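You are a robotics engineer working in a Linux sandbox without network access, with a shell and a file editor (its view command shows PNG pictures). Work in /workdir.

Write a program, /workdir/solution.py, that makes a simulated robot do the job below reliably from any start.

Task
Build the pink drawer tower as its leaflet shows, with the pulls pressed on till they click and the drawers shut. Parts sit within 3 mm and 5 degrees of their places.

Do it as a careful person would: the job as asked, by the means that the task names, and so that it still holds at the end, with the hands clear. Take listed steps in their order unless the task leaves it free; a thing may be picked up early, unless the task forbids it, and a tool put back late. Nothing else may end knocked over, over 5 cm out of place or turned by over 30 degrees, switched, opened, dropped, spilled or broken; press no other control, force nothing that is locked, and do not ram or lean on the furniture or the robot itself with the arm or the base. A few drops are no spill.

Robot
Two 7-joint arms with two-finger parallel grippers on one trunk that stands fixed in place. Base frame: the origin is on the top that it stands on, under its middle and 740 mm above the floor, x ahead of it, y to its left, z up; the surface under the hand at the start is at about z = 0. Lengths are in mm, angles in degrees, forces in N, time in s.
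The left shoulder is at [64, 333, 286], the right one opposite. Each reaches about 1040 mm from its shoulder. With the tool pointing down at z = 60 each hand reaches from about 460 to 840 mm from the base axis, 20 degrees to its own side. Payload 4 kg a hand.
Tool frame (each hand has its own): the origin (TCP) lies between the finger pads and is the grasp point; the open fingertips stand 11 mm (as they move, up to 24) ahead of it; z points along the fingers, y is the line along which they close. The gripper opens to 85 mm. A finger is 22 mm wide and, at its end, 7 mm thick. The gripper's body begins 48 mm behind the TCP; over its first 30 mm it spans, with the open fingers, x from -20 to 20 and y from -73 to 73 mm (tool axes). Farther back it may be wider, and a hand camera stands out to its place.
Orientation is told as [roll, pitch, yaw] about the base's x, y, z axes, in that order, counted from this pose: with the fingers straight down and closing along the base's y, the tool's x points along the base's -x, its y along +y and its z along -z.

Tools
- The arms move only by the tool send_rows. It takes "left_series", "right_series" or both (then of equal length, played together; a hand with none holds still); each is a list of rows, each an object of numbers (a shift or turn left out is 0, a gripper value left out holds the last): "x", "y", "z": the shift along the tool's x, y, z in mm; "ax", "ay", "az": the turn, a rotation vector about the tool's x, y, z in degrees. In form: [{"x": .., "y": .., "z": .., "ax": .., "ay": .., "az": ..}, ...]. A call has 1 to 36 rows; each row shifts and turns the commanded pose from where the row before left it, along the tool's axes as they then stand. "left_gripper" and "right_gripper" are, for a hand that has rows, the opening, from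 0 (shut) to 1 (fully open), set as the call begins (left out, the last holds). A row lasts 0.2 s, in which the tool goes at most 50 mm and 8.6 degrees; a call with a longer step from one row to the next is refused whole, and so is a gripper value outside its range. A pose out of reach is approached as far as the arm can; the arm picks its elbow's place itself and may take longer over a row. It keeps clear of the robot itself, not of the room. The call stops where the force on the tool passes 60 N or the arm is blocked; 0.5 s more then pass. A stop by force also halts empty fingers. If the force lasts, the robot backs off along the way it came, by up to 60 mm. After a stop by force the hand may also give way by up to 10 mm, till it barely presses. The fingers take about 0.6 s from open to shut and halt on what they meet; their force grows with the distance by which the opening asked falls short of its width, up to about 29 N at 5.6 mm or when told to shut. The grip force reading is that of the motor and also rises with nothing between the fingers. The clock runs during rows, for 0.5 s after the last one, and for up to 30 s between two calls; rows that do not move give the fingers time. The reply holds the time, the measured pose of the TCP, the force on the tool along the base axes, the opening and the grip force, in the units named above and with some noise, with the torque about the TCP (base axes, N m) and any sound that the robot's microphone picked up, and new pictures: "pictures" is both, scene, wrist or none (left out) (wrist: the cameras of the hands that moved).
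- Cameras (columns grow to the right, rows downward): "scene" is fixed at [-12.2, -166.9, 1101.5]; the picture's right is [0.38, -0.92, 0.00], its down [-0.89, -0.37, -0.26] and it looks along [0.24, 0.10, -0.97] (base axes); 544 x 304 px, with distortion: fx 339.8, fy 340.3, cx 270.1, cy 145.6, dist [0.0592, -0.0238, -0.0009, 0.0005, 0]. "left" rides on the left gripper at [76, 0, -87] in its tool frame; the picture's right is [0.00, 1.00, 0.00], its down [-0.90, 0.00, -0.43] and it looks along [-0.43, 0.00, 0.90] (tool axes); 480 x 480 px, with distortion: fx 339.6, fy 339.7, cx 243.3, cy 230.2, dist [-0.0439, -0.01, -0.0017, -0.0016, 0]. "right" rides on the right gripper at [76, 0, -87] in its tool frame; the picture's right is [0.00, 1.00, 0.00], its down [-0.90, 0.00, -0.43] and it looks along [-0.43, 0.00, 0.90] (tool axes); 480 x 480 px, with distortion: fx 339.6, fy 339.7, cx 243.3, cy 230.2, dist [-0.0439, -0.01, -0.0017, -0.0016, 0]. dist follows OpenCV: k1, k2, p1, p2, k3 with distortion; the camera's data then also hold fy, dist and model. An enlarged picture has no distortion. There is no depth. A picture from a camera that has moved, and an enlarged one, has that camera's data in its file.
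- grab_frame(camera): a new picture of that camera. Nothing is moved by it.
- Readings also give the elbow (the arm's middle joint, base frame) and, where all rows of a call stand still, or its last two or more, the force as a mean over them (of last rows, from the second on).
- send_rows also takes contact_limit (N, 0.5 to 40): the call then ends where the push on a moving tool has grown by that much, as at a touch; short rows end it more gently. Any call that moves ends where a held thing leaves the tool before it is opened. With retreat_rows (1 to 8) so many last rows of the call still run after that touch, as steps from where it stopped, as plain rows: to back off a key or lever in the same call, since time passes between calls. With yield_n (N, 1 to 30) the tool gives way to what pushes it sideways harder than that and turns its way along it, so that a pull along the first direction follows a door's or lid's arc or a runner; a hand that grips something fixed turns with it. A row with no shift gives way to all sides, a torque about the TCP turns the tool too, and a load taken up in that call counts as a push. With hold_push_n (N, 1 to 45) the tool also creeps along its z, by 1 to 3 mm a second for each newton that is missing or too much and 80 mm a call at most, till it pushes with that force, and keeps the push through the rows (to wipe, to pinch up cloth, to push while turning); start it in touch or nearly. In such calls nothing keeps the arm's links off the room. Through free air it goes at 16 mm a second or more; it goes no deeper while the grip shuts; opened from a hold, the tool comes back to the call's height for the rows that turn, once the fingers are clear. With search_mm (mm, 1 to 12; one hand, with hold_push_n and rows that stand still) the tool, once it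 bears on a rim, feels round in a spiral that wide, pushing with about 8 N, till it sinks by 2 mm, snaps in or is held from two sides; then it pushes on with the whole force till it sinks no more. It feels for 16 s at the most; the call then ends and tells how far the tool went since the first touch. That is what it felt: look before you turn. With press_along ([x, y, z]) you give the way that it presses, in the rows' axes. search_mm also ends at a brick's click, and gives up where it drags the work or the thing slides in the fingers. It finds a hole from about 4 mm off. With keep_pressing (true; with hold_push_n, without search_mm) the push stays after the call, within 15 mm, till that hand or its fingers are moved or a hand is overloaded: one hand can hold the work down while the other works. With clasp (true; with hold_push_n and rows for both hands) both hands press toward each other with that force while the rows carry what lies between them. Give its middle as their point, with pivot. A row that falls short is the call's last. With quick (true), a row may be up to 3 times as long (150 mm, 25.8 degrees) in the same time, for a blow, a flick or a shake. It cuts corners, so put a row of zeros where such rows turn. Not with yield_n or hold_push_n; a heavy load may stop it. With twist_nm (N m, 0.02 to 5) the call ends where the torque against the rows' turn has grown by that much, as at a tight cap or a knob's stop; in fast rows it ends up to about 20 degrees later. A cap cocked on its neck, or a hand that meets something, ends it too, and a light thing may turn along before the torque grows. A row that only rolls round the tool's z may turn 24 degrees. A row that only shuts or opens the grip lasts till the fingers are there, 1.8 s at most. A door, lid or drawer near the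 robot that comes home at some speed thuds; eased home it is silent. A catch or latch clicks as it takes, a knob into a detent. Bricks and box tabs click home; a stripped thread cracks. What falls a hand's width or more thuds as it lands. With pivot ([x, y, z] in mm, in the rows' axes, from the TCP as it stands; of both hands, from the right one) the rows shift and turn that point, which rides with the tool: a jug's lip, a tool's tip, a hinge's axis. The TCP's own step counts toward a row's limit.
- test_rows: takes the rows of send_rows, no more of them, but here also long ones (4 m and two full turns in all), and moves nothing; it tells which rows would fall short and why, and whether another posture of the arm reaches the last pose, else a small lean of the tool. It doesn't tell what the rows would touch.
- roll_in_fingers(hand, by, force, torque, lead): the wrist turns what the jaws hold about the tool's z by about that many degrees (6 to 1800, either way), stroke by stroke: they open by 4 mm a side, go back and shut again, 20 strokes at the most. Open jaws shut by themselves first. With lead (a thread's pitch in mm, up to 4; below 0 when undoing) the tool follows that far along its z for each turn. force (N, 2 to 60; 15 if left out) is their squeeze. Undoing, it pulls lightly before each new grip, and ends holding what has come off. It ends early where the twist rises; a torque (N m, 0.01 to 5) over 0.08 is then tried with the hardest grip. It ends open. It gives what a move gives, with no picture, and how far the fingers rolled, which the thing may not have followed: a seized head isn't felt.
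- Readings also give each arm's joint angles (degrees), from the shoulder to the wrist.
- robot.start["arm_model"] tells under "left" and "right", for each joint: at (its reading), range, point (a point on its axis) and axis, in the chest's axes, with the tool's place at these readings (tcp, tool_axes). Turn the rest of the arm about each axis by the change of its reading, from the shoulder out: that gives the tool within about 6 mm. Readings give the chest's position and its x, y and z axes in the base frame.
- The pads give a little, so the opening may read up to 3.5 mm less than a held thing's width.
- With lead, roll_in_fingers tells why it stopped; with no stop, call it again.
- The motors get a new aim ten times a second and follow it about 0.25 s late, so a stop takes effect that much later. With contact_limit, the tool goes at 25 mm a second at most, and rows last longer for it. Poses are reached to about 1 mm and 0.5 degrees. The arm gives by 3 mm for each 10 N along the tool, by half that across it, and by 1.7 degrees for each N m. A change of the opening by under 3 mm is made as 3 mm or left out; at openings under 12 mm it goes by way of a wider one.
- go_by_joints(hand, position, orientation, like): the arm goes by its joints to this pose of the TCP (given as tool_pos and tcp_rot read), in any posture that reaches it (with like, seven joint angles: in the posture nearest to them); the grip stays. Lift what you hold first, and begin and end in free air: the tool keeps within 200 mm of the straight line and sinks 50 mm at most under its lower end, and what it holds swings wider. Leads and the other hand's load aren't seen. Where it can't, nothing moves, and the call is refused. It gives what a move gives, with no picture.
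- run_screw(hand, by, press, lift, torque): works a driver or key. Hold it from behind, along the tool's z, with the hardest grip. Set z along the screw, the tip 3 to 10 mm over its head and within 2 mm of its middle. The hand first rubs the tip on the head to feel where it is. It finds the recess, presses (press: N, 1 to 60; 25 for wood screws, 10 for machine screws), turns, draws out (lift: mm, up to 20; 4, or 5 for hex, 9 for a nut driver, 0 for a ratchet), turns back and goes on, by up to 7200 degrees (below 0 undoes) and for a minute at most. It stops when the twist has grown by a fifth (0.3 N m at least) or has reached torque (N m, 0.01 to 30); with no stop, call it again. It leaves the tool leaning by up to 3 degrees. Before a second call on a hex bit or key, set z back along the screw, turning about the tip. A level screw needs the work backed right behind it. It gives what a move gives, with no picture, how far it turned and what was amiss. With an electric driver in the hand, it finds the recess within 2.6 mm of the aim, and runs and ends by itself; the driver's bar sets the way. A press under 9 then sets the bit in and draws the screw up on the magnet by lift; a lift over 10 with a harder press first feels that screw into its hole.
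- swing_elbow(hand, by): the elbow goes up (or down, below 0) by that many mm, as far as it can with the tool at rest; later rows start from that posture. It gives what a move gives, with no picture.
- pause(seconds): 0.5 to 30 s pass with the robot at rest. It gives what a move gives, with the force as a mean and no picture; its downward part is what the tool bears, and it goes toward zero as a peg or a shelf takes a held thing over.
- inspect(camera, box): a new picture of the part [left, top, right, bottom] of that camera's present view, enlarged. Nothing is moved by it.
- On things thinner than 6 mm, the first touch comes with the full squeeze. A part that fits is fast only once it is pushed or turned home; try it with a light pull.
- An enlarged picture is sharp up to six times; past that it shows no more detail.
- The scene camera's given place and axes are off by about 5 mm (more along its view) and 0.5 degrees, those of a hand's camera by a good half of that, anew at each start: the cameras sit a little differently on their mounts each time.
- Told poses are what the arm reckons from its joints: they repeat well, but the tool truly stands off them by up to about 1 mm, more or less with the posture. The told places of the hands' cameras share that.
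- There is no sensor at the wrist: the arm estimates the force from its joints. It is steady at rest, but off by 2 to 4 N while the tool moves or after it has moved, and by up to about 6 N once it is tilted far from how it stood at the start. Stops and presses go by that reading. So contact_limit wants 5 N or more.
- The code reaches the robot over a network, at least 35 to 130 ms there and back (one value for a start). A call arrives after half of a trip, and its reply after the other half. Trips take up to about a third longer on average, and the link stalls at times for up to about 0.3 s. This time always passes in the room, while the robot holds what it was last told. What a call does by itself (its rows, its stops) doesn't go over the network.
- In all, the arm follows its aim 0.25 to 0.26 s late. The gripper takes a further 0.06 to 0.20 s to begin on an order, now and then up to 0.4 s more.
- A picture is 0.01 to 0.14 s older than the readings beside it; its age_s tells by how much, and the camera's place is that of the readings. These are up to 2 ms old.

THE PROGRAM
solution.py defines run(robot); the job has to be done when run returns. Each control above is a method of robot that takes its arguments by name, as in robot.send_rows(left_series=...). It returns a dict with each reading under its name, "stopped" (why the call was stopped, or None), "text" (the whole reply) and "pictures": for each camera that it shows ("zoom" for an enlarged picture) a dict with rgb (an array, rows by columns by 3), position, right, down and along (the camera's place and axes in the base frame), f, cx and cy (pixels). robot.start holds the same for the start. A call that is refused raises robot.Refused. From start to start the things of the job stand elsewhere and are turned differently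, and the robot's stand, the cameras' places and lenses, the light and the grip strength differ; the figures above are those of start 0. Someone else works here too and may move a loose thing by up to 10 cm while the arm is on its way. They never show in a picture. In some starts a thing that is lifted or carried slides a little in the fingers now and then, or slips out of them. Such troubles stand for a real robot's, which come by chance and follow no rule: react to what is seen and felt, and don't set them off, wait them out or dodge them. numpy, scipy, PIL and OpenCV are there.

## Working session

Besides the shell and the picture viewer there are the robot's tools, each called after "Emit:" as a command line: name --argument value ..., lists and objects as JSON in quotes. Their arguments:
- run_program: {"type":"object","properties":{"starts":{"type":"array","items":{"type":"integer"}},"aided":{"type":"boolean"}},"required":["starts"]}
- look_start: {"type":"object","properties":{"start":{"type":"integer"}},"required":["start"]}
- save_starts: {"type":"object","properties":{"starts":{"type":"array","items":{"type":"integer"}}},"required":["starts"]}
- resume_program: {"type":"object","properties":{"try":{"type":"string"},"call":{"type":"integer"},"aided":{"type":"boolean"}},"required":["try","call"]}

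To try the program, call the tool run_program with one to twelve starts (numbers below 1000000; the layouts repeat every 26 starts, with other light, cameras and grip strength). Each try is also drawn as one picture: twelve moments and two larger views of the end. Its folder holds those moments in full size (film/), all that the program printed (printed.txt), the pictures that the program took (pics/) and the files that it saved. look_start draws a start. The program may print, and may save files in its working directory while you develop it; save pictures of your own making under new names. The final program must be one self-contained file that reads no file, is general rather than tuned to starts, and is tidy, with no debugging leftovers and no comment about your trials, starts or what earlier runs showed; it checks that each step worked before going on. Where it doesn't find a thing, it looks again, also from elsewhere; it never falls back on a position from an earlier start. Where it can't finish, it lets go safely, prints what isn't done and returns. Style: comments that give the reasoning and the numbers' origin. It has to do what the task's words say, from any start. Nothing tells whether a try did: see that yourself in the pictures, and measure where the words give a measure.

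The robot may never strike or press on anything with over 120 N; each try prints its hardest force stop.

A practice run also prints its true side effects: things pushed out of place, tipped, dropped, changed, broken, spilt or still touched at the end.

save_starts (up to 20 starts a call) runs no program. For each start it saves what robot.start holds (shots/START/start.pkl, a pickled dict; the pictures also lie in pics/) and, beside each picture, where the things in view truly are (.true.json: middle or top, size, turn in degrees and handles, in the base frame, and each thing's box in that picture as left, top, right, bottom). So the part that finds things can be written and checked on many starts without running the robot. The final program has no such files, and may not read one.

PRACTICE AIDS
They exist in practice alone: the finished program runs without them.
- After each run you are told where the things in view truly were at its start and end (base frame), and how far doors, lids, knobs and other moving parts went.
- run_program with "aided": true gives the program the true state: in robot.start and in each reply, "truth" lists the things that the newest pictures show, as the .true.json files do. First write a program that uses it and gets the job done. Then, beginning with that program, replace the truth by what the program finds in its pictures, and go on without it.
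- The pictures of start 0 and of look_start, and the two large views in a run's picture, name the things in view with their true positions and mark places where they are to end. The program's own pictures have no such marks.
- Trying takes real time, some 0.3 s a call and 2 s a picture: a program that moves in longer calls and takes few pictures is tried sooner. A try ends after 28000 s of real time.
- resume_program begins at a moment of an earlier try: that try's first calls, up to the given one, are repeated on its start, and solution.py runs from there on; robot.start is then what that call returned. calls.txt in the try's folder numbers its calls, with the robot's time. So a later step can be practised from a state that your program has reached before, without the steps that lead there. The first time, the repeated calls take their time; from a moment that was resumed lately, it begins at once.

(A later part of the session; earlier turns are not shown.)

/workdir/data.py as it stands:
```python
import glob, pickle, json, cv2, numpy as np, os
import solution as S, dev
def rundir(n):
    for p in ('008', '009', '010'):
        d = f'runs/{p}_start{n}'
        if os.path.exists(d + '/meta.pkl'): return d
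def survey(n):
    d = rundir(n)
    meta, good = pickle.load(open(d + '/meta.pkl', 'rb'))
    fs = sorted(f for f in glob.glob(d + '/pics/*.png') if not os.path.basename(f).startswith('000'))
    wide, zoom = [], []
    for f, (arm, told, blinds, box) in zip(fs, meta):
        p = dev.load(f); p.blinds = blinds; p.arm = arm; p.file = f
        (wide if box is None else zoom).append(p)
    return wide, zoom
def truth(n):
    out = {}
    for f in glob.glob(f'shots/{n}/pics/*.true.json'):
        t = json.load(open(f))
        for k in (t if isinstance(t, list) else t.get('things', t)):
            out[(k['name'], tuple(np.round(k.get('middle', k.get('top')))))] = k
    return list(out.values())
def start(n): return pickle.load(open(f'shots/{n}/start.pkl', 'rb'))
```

View /workdir/tmp/mos0.png

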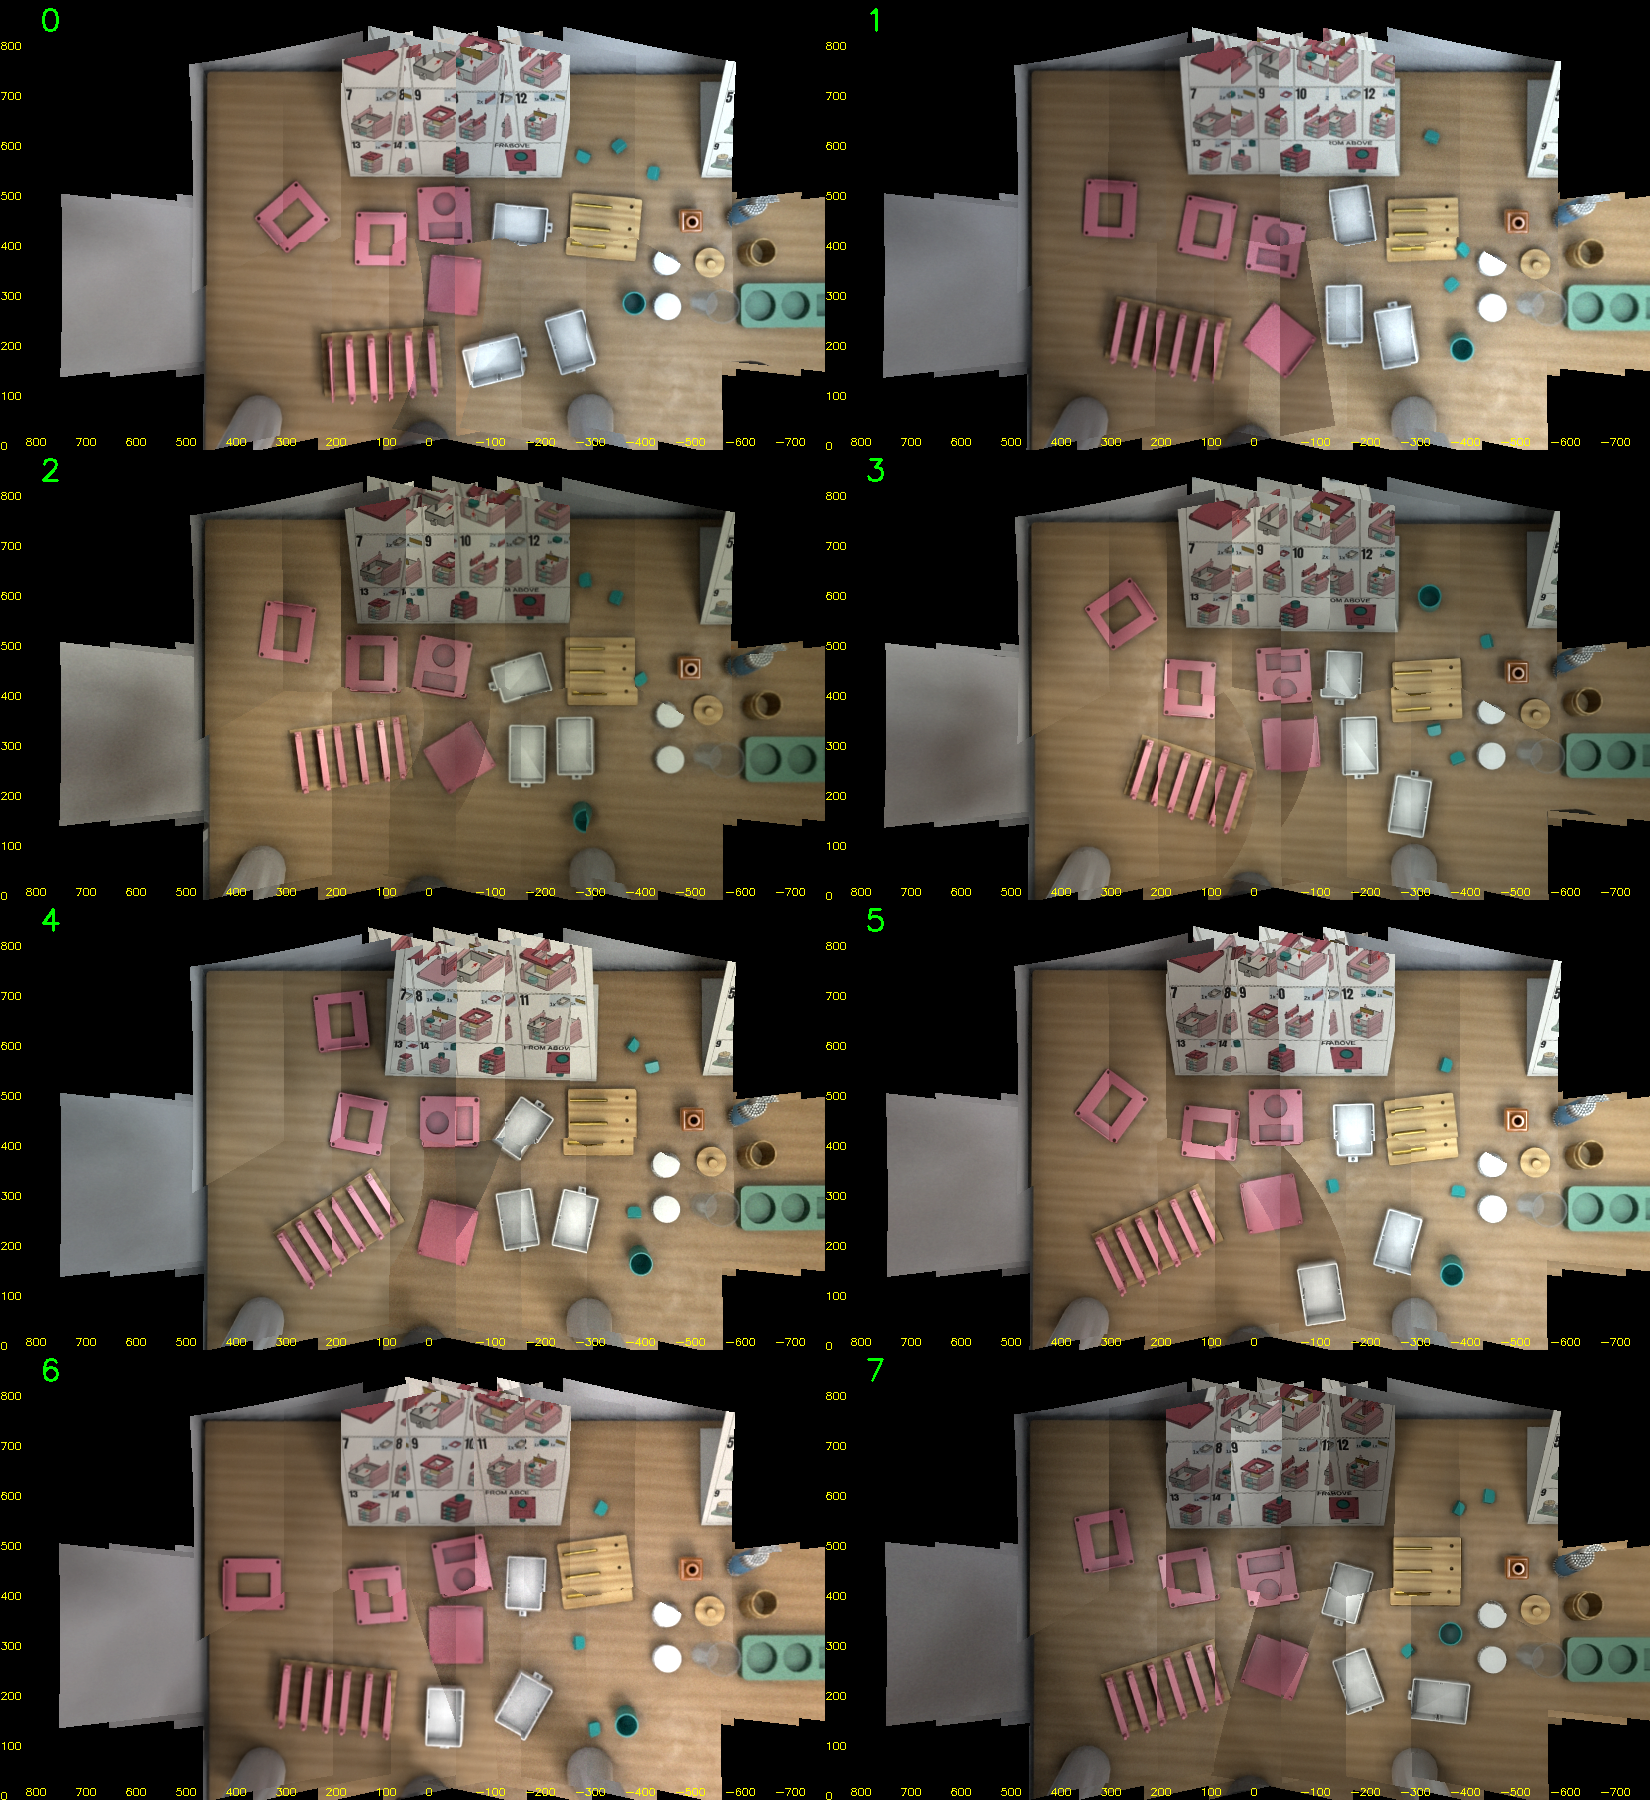

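View /workdir/tmp/zooms.png

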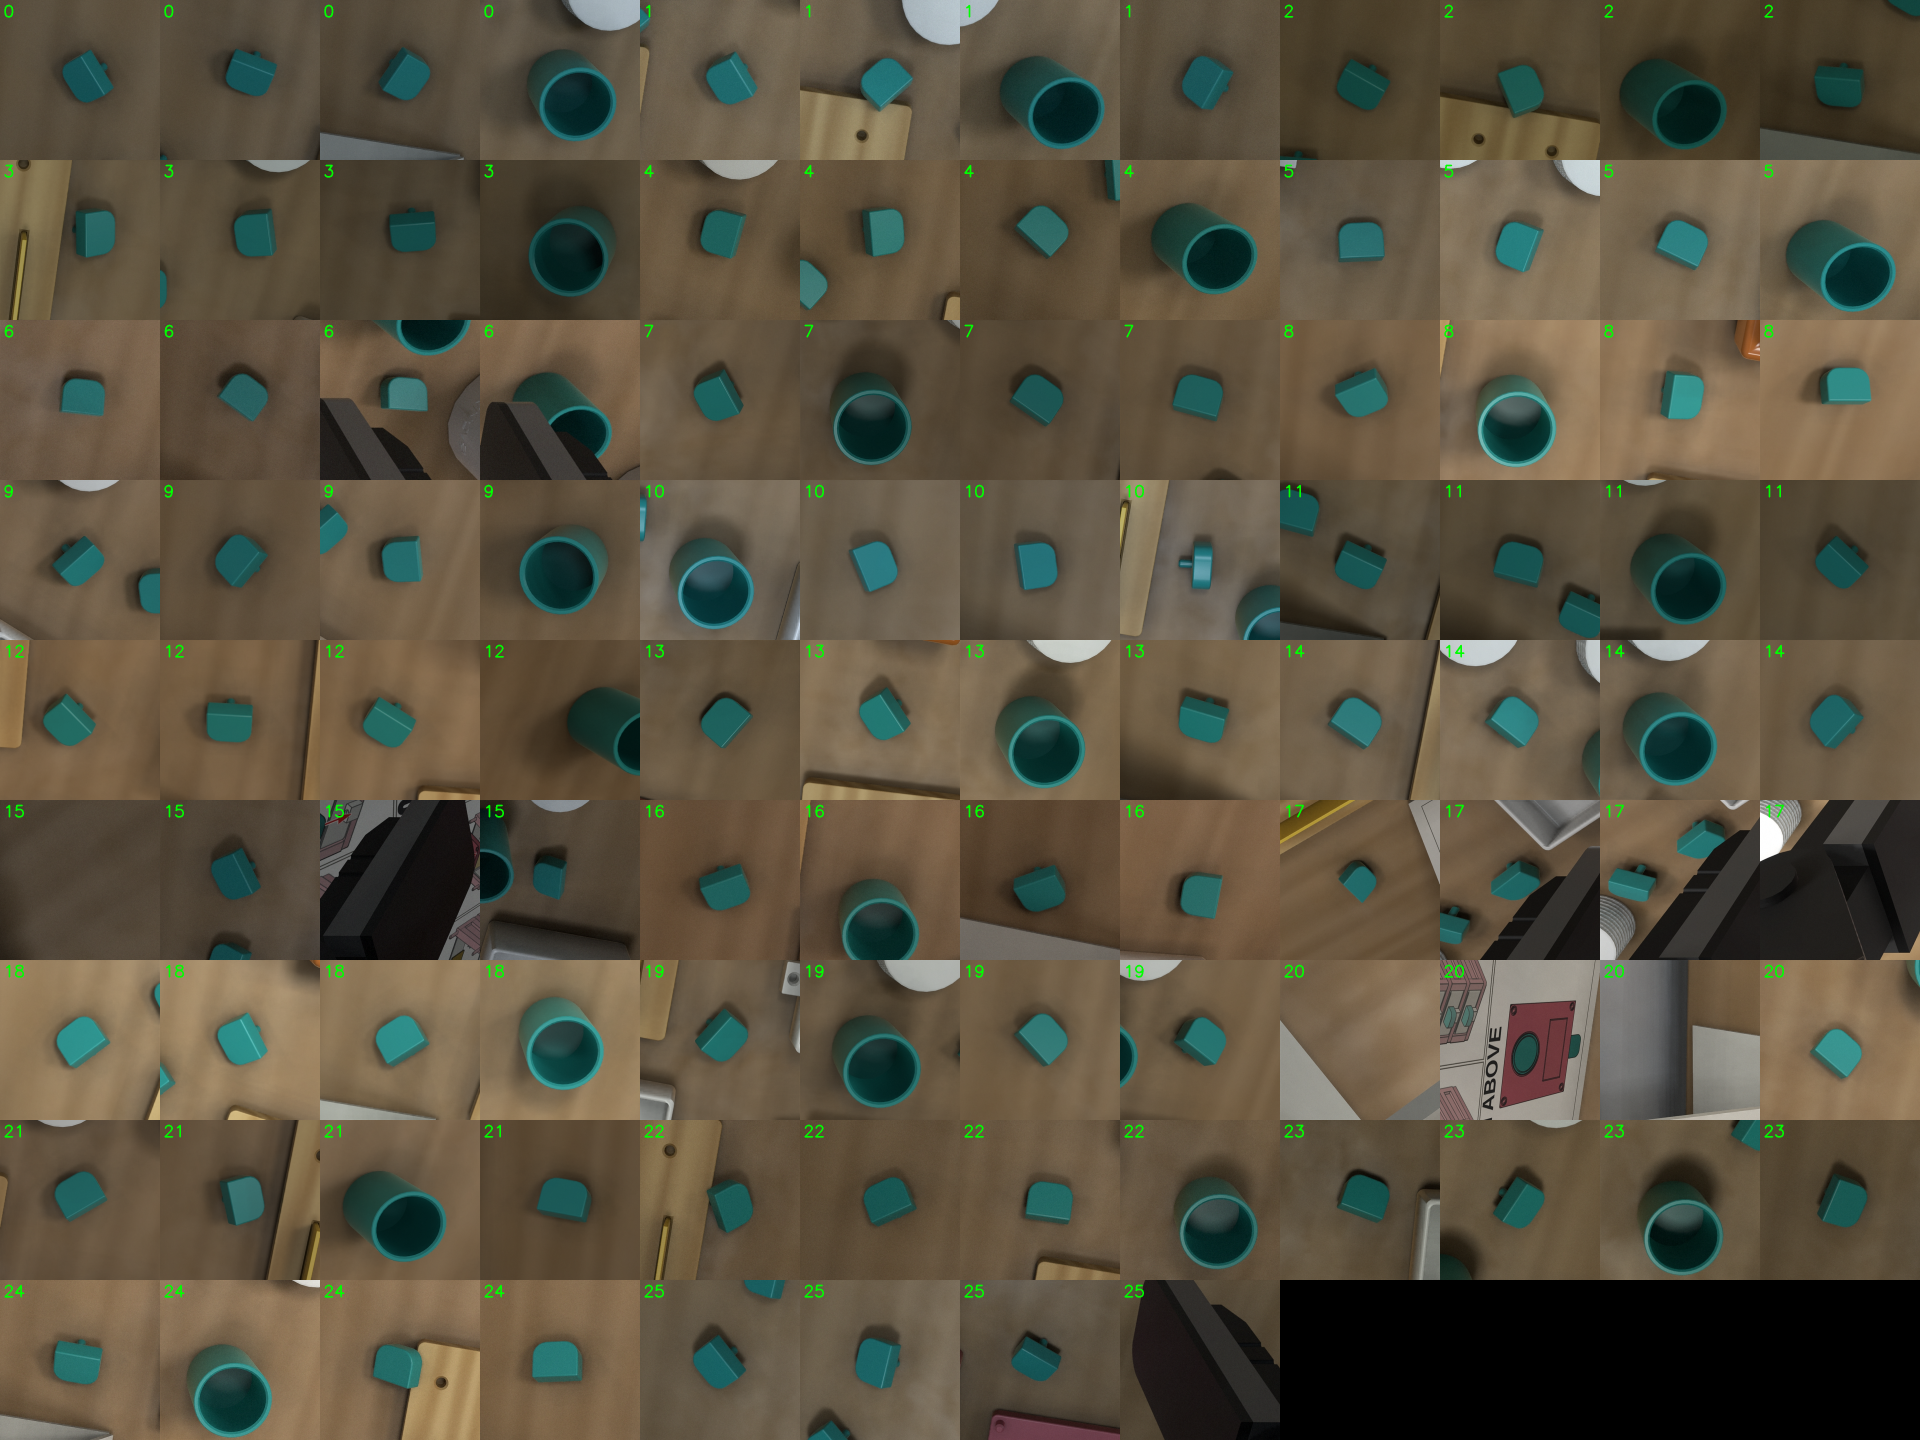

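View /workdir/tmp/mos1.png

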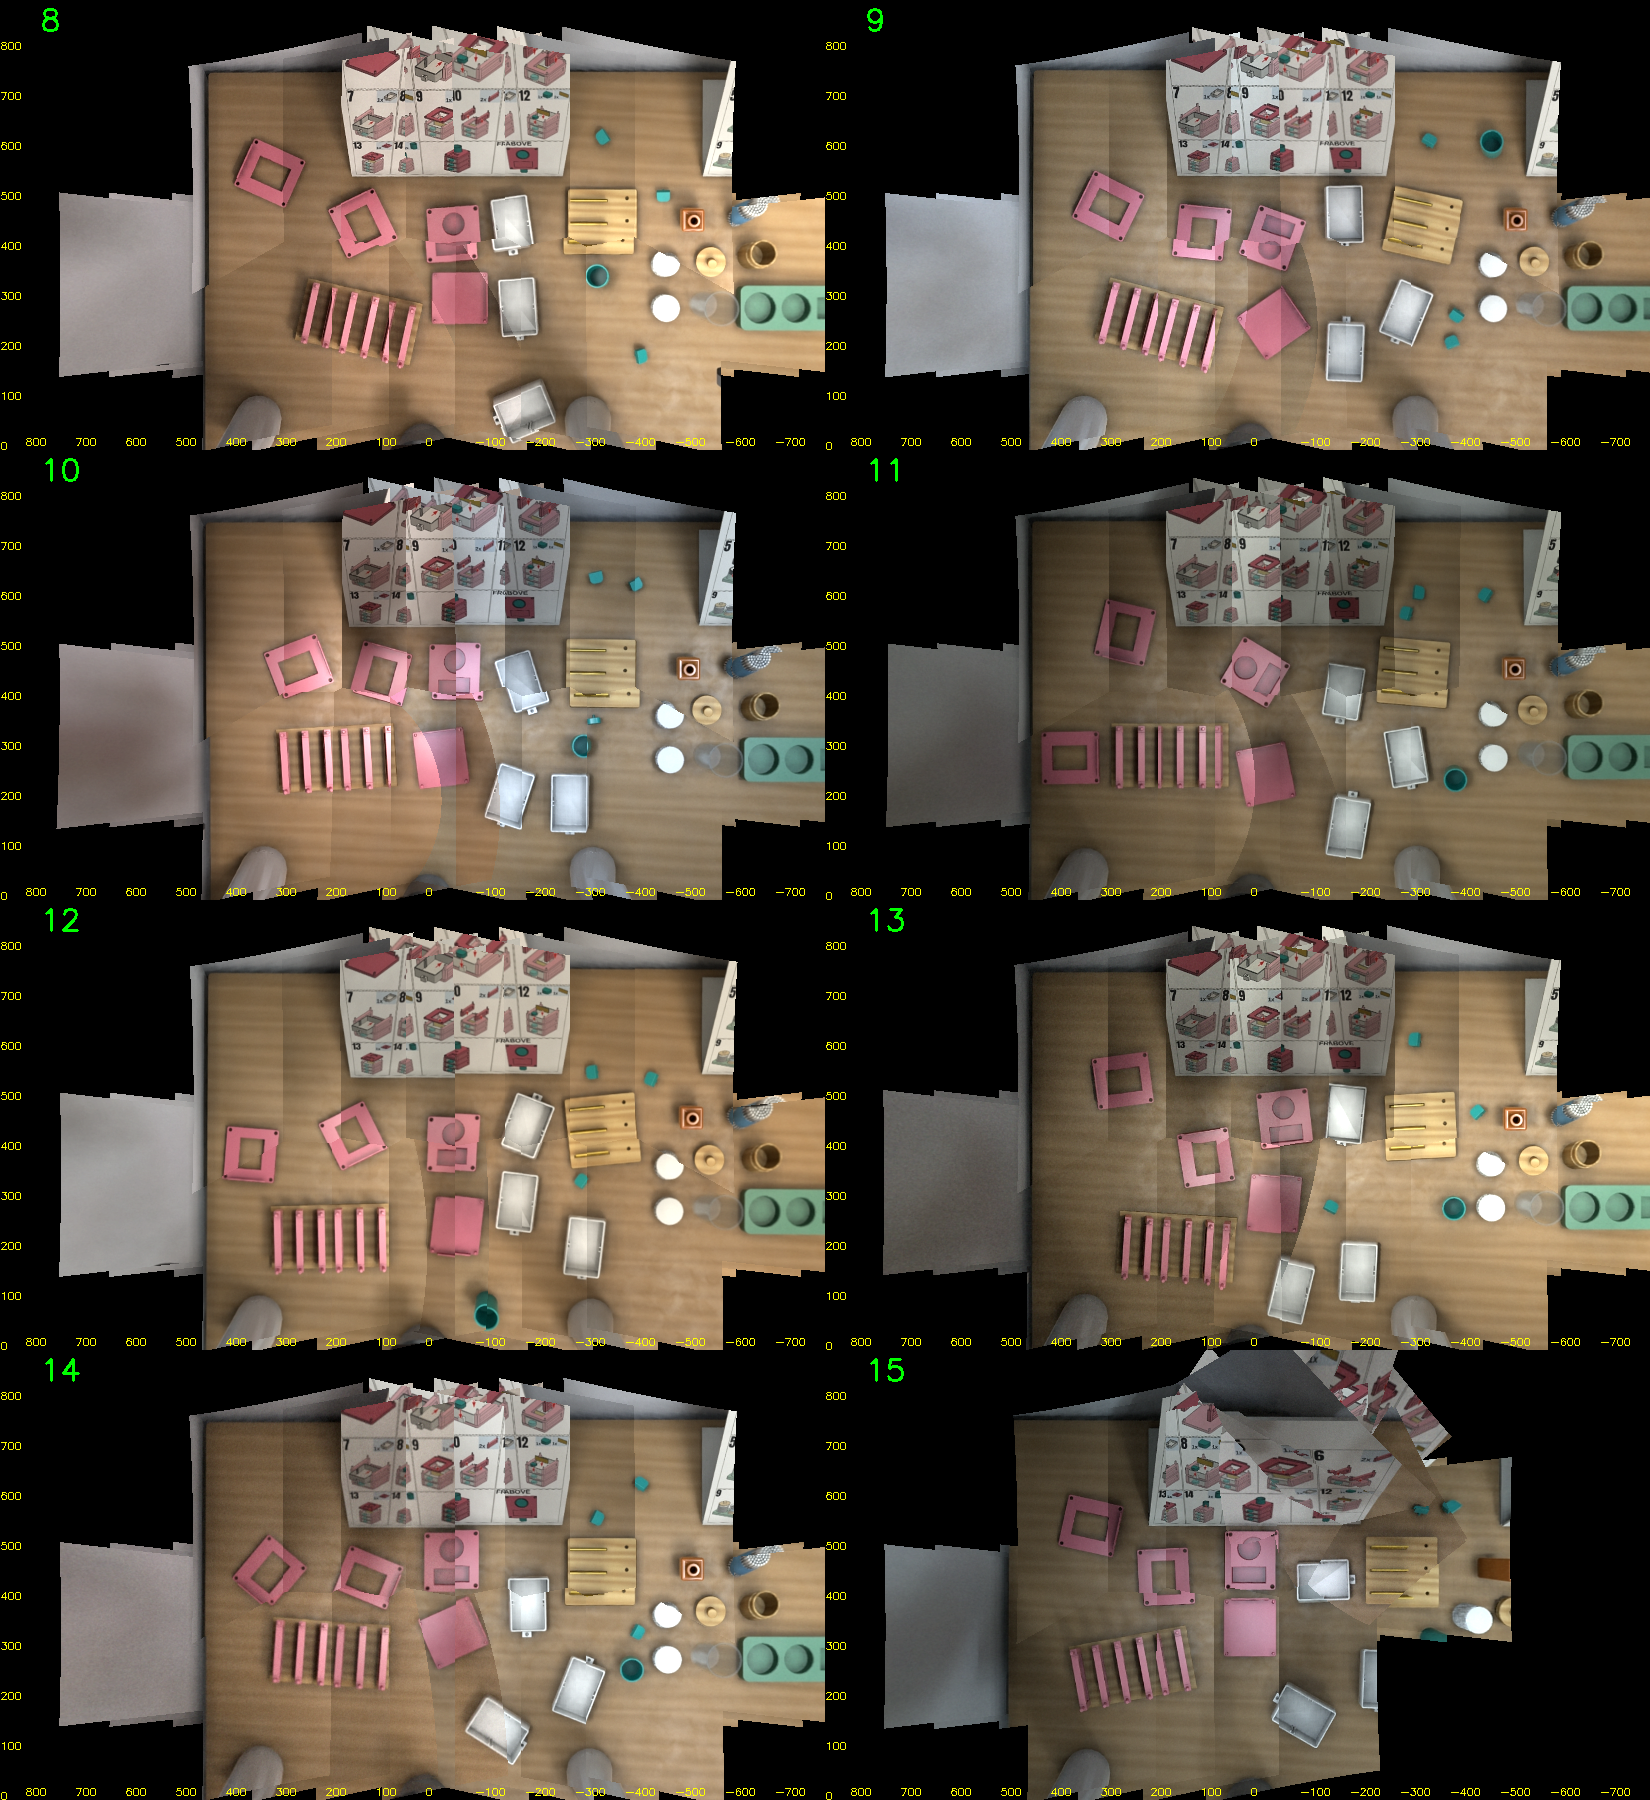

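View /workdir/tmp/mos2.png

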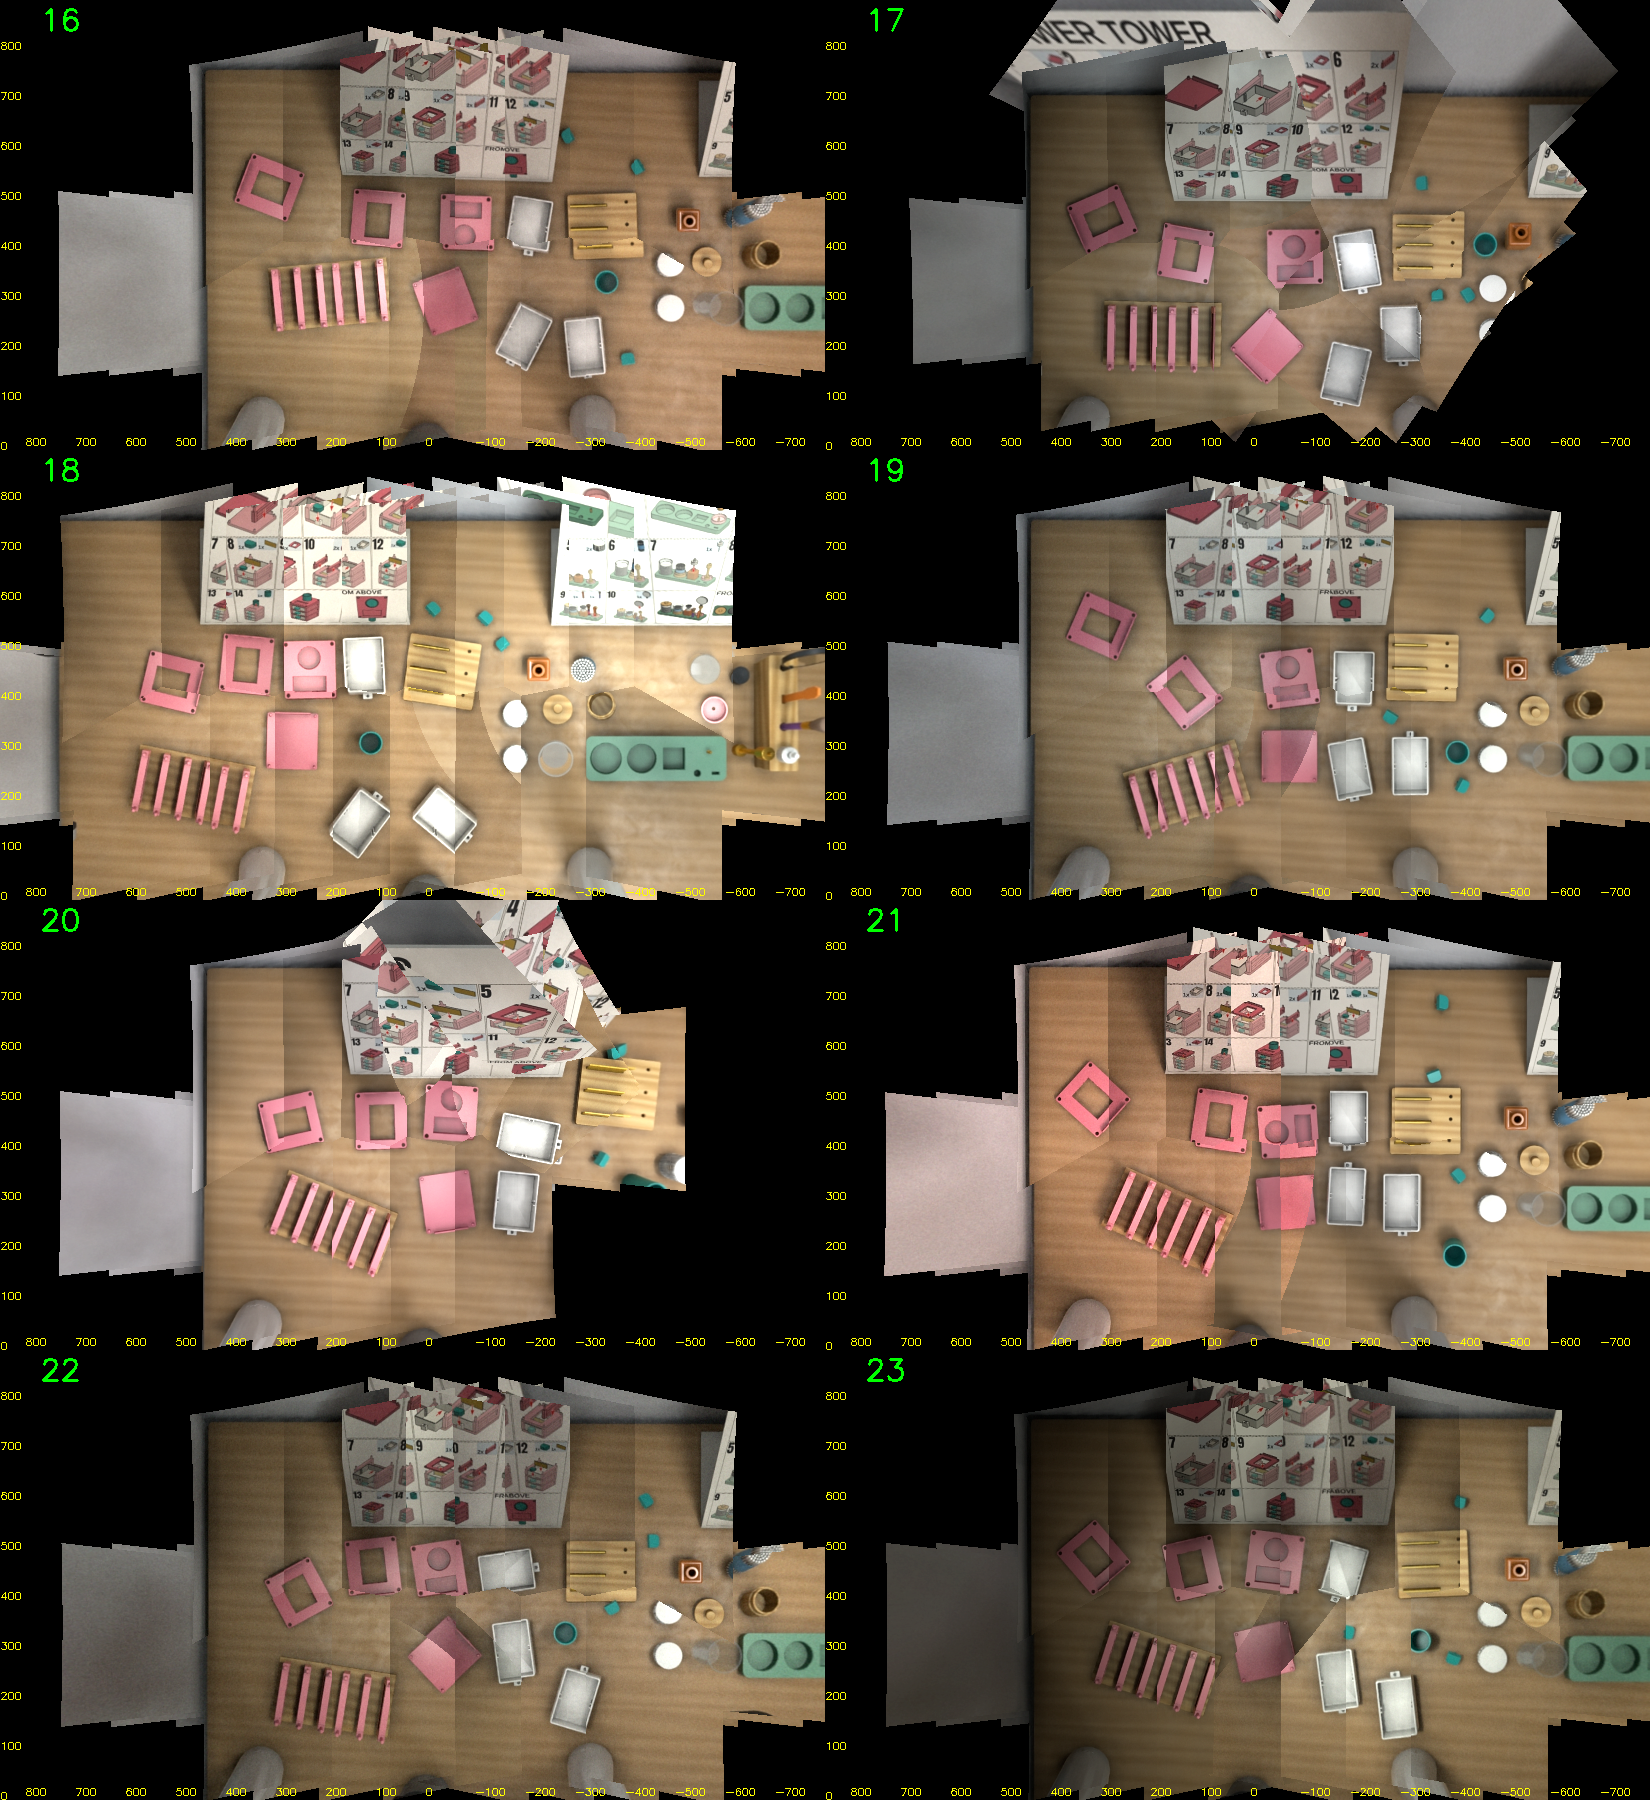

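View /workdir/tmp/mos3.png

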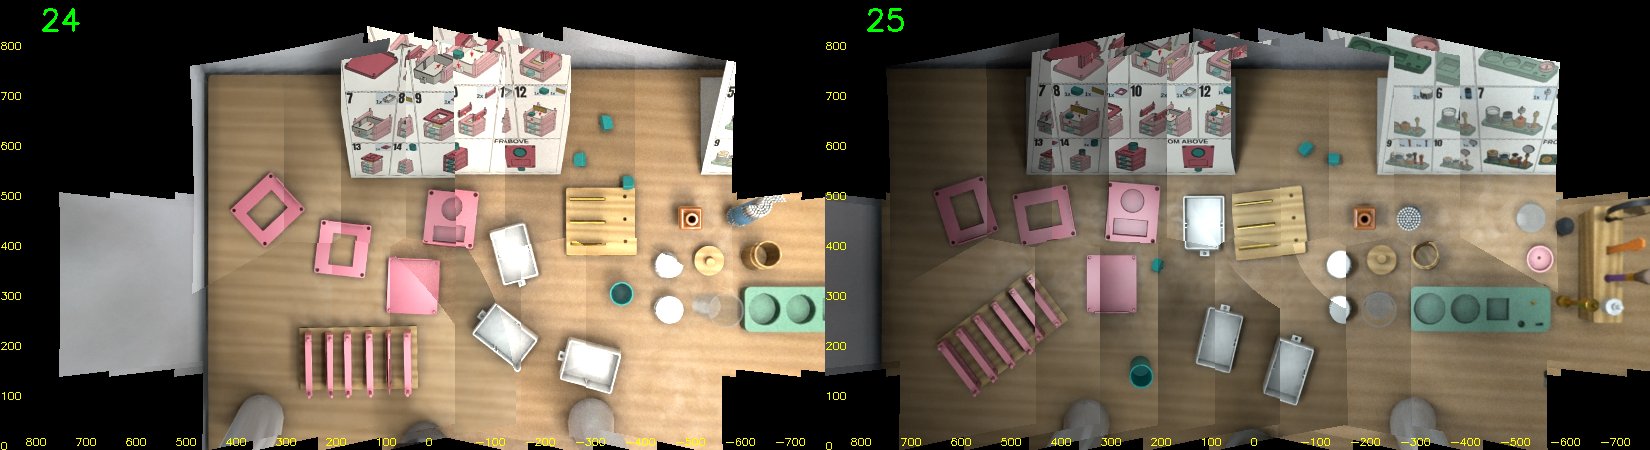

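```bash
cd /workdir
for n in 15 17 20; do echo == $n; cat runs/010_start$n/printed.txt | head -8; grep -n "" runs/010_start$n/calls.txt | sed -n '1,6p;36,46p' | cut -c1-170; python3 -c "
import data,numpy as np
s=data.start($n)
for a in ('left','right'): print(s[a+'_tool_pos'], s[a+'_tcp_rot'], s[a+'_joint angles'])"; done
python3 -c "
import data,numpy as np
for n in range(26):
    s=data.start(n); print(n, *[(np.round(s[a+'_tool_pos']).astype(int).tolist(), round(s[a+'_tcp_rot'][2]), np.round(s[a+'_joint angles']).astype(int).tolist()) for a in ('left','right')], np.round(s['pictures']['scene']['position']))
print(s['arm_model']['left'])"
```

```text
== 15
stopped in row 6 (right hand): the force on the tool passed its limit at 64 N (the readings are from after the stop); the commanded pose is now the measured one
1:1 0.8 s send_rows
2:2 2.0 s send_rows
3:3 4.4 s send_rows
4:4 5.2 s send_rows
5:5 6.0 s send_rows
6:6 9.2 s send_rows
36:36 48.4 s grab_frame
37:37 49.3 s send_rows
38:38 50.0 s send_rows
39:39 50.8 s send_rows
40:40 50.9 s grab_frame
41:41 58.7 s send_rows
42:42 61.3 s send_rows
43:43 62.1 s send_rows
44:44 62.2 s grab_frame
45:45 63.0 s send_rows
46:46 63.8 s send_rows
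[458.4, 34.5, 258.5] [0.0, 0.0, 0.0] [26.5, 28.7, -16.1, 78.7, 8.0, 73.7, 137.0]
[390.8, -377.5, 331.8] [0.0, 0.0, 0.0] [107.4, -38.9, 71.5, 99.7, 36.6, 93.7, 142.1]
== 17
1:1 1.3 s send_rows
2:2 7.1 s send_rows
3:3 9.5 s send_rows
4:4 10.3 s send_rows
5:5 11.1 s send_rows
6:6 14.6 s send_rows
36:36 43.4 s grab_frame
37:37 51.3 s send_rows
38:38 55.1 s send_rows
39:39 55.9 s send_rows
40:40 56.0 s grab_frame
41:41 63.8 s send_rows
42:42 68.2 s send_rows
43:43 69.0 s send_rows
44:44 69.1 s grab_frame
45:45 69.9 s send_rows
46:46 70.7 s send_rows
[583.9, -74.3, 244.9] [0.0, 0.0, -0.1] [35.0, 56.6, -11.4, 27.5, 9.6, 96.3, 139.7]
[373.7, -394.8, 332.7] [-0.1, -0.1, -0.1] [103.5, -41.1, 66.9, 101.6, 37.6, 95.8, 141.5]
== 20
stopped in row 6 (right hand): the force on the tool passed its limit at 68 N (the readings are from after the stop); the commanded pose is now the measured one
1:1 0.8 s send_rows
2:2 1.8 s send_rows
3:3 4.3 s send_rows
4:4 5.1 s send_rows
5:5 5.9 s send_rows
6:6 9.2 s send_rows
36:36 49.8 s grab_frame
37:37 50.6 s send_rows
38:38 51.5 s send_rows
39:39 52.3 s send_rows
40:40 52.5 s grab_frame
41:41 53.4 s send_rows
42:42 54.2 s send_rows
43:43 55.0 s send_rows
44:44 55.2 s grab_frame
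45:45 63.1 s send_rows
46:46 66.0 s send_rows
[543.7, -5.8, 296.5] [0.0, 0.0, 0.0] [26.5, 42.3, -21.0, 48.5, 13.9, 91.1, 137.9]
[393.5, -373.8, 317.1] [0.2, 0.1, 0.0] [109.0, -40.4, 72.4, 101.5, 37.9, 92.2, 140.1]
0 ([369, -75, 346], 0, [52, 28, -2, 63, 1, 89, 127]) ([387, -493, 310], 0, [7, 9, 40, 98, -6, 75, -146]) [ -12. -167. 1102.]
1 ([372, -58, 272], 0, [54, 27, 6, 77, -3, 76, 131]) ([452, -601, 265], 0, [-21, 25, 21, 83, -9, 73, -137]) [ -567. -1310.  1128.]
2 ([376, -3, 273], 0, [34, 24, -19, 85, 8, 73, 127]) ([460, -596, 284], 0, [-16, 26, 28, 80, -12, 77, -136]) [  66.    2. 1135.]
3 ([542, -34, 314], 0, [34, 44, -9, 40, 6, 96, 140]) ([442, -527, 314], 0, [0, 19, 39, 86, -12, 79, -141]) [ -85.   62. 1120.]
4 ([374, -39, 325], 0, [52, 24, 4, 72, -2, 84, 132]) ([391, -427, 317], 0, [52, 21, 93, 100, -21, 81, -136]) [ -21. -844.  685.]
5 ([540, -58, 298], 0, [40, 46, 4, 38, -3, 96, 142]) ([446, -499, 253], 0, [7, 21, 43, 96, -16, 69, -140]) [  37.  -14. 1149.]
6 ([456, 53, 279], 0, [22, 27, -20, 79, 9, 76, 138]) ([432, -330, 315], 0, [122, -42, 78, 97, 41, 93, 134]) [  38.   93. 1090.]
7 ([544, -6, 318], 0, [32, 41, -7, 45, 5, 94, 143]) ([444, -480, 285], 0, [12, 18, 45, 94, -13, 74, -144]) [  20.  -59. 1136.]
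8 ([544, -5, 286], 0, [33, 41, -3, 51, 2, 88, 144]) ([388, -493, 338], 0, [2, 8, 34, 93, -4, 80, -148]) [-1.140e+02  1.000e+00  1.172e+03]
9 ([377, 3, 263], 0, [40, 22, -8, 87, 3, 71, 132]) ([459, -433, 313], 0, [30, 21, 63, 90, -19, 81, -145]) [ -723. -1888.   922.]
10 ([376, -13, 236], 0, [53, 25, 8, 88, -4, 67, 136]) ([466, -383, 303], 0, [40, 24, 69, 92, -22, 80, -148]) [ 111. -702.  870.]
11 ([541, -51, 322], 0, [39, 46, 4, 34, -3, 100, 143]) ([458, -428, 279], 0, [27, 21, 57, 95, -18, 74, -146]) [ -203. -1093.   846.]
12 ([543, -19, 291], 0, [30, 43, -14, 47, 10, 91, 139]) ([427, -400, 299], 0, [32, 13, 53, 98, -11, 74, -156]) [ -28.    4. 1113.]
13 ([543, -9, 335], 0, [32, 42, -8, 40, 6, 98, 143]) ([436, -506, 328], 0, [1, 16, 36, 87, -9, 80, -145]) [  67. -133. 1153.]
14 ([543, 7, 323], 0, [31, 40, -7, 46, 5, 94, 144]) ([451, -461, 239], 0, [13, 21, 44, 99, -16, 66, -145]) [  45.  -39. 1120.]
15 ([458, 34, 258], 0, [26, 29, -16, 79, 8, 74, 137]) ([391, -378, 332], 0, [107, -39, 72, 100, 37, 94, 142]) [ -24.   54. 1095.]
16 ([374, -37, 241], 0, [47, 27, -4, 84, 2, 69, 129]) ([458, -406, 267], 0, [40, 31, 80, 98, -31, 78, -135]) [ -288. -1312.  1181.]
17 ([584, -74, 245], 0, [35, 57, -11, 28, 10, 96, 140]) ([374, -395, 333], 0, [104, -41, 67, 102, 38, 96, 142]) [  13.  -87. 1118.]
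18 ([433, 521, 329], 0, [-2, 16, 34, 86, -9, 81, -143]) ([370, 67, 321], 0, [52, 27, 0, 68, 0, 84, 128]) [-156. -375.  763.]
19 ([373, -49, 341], 0, [50, 25, -1, 68, 0, 87, 129]) ([416, -634, 282], 0, [-34, 23, 10, 82, -4, 75, -136]) [-117. -268. 1537.]
20 ([544, -6, 296], 0, [26, 42, -21, 48, 14, 91, 138]) ([394, -374, 317], 0, [109, -40, 72, 102, 38, 92, 140]) [  26.  153. 1059.]
21 ([375, -34, 346], 0, [53, 23, 6, 70, -2, 87, 133]) ([484, -523, 274], 0, [1, 26, 40, 85, -17, 76, -140]) [ -38. -906.  449.]
22 ([543, -18, 295], 0, [32, 42, -9, 47, 6, 91, 142]) ([448, -472, 297], 0, [16, 19, 49, 92, -14, 76, -144]) [-162.  167. 1388.]
23 ([543, -25, 333], 0, [33, 44, -9, 37, 6, 99, 141]) ([537, -489, 254], 0, [10, 34, 50, 79, -26, 78, -140]) [-377. -929. 1534.]
24 ([542, -36, 288], 0, [34, 44, -9, 44, 6, 92, 140]) ([442, -472, 244], 0, [11, 20, 42, 100, -14, 66, -144]) [  19.  -54. 1120.]
25 ([503, 535, 276], 0, [-1, 29, 39, 80, -18, 78, -140]) ([369, 72, 342], 0, [56, 27, 6, 64, -3, 88, 130]) [-108.  277. 1075.]
{'at': [-1.2, 28.75, 39.11, 79.66, -18.12, 77.91, -139.45], 'range': [[-175.0, 175.0], [-126.0, 126.0], [-175.0, 175.0], [2.0, 145.0], [-175.0, 175.0], [-117.0, 117.0], [-175.0, 175.0]], 'point': [[60.0, 330.0, -128.3], [59.9, 335.4, 0.0], [160.9, 343.9, 184.5], [265.7, 341.1, 367.0], [424.1, 468.8, 321.3], [502.9, 536.1, 299.1], [503.0, 535.8, 131.6]], 'axis': [[0.0, 0.0, -1.0], [-0.0209, 0.9998, 0.0], [0.4809, 0.01, 0.8767], [-0.5691, 0.7643, 0.3034], [0.7425, 0.6361, -0.2098], [-0.6507, 0.7593, -0.0006], [0.0001, -0.0008, -1.0]], 'slides': [False, False, False, False, False, False, False], 'tcp': [503.0, 535.7, -10.4], 'tool_axes': [[-1.0, -0.0009, -0.0001], [-0.0009, 1.0, -0.0008], [0.0001, -0.0008, -1.0]]}
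```

```bash
cd /workdir
python3 - <<'EOF'
import cv2, numpy as np
ims=[cv2.resize(cv2.imread(f'shots/{n}/pics/000_scene.png'),None,fx=1.6,fy=1.6,interpolation=cv2.INTER_CUBIC) for n in (4,10,21,11,8,12)]
ims=[np.clip(i*1.5,0,255).astype(np.uint8) for i in ims]
cv2.imwrite('tmp/m.png',np.vstack([np.hstack(ims[i:i+2]) for i in (0,2,4)]))
EOF
```

```text
(no output)
```

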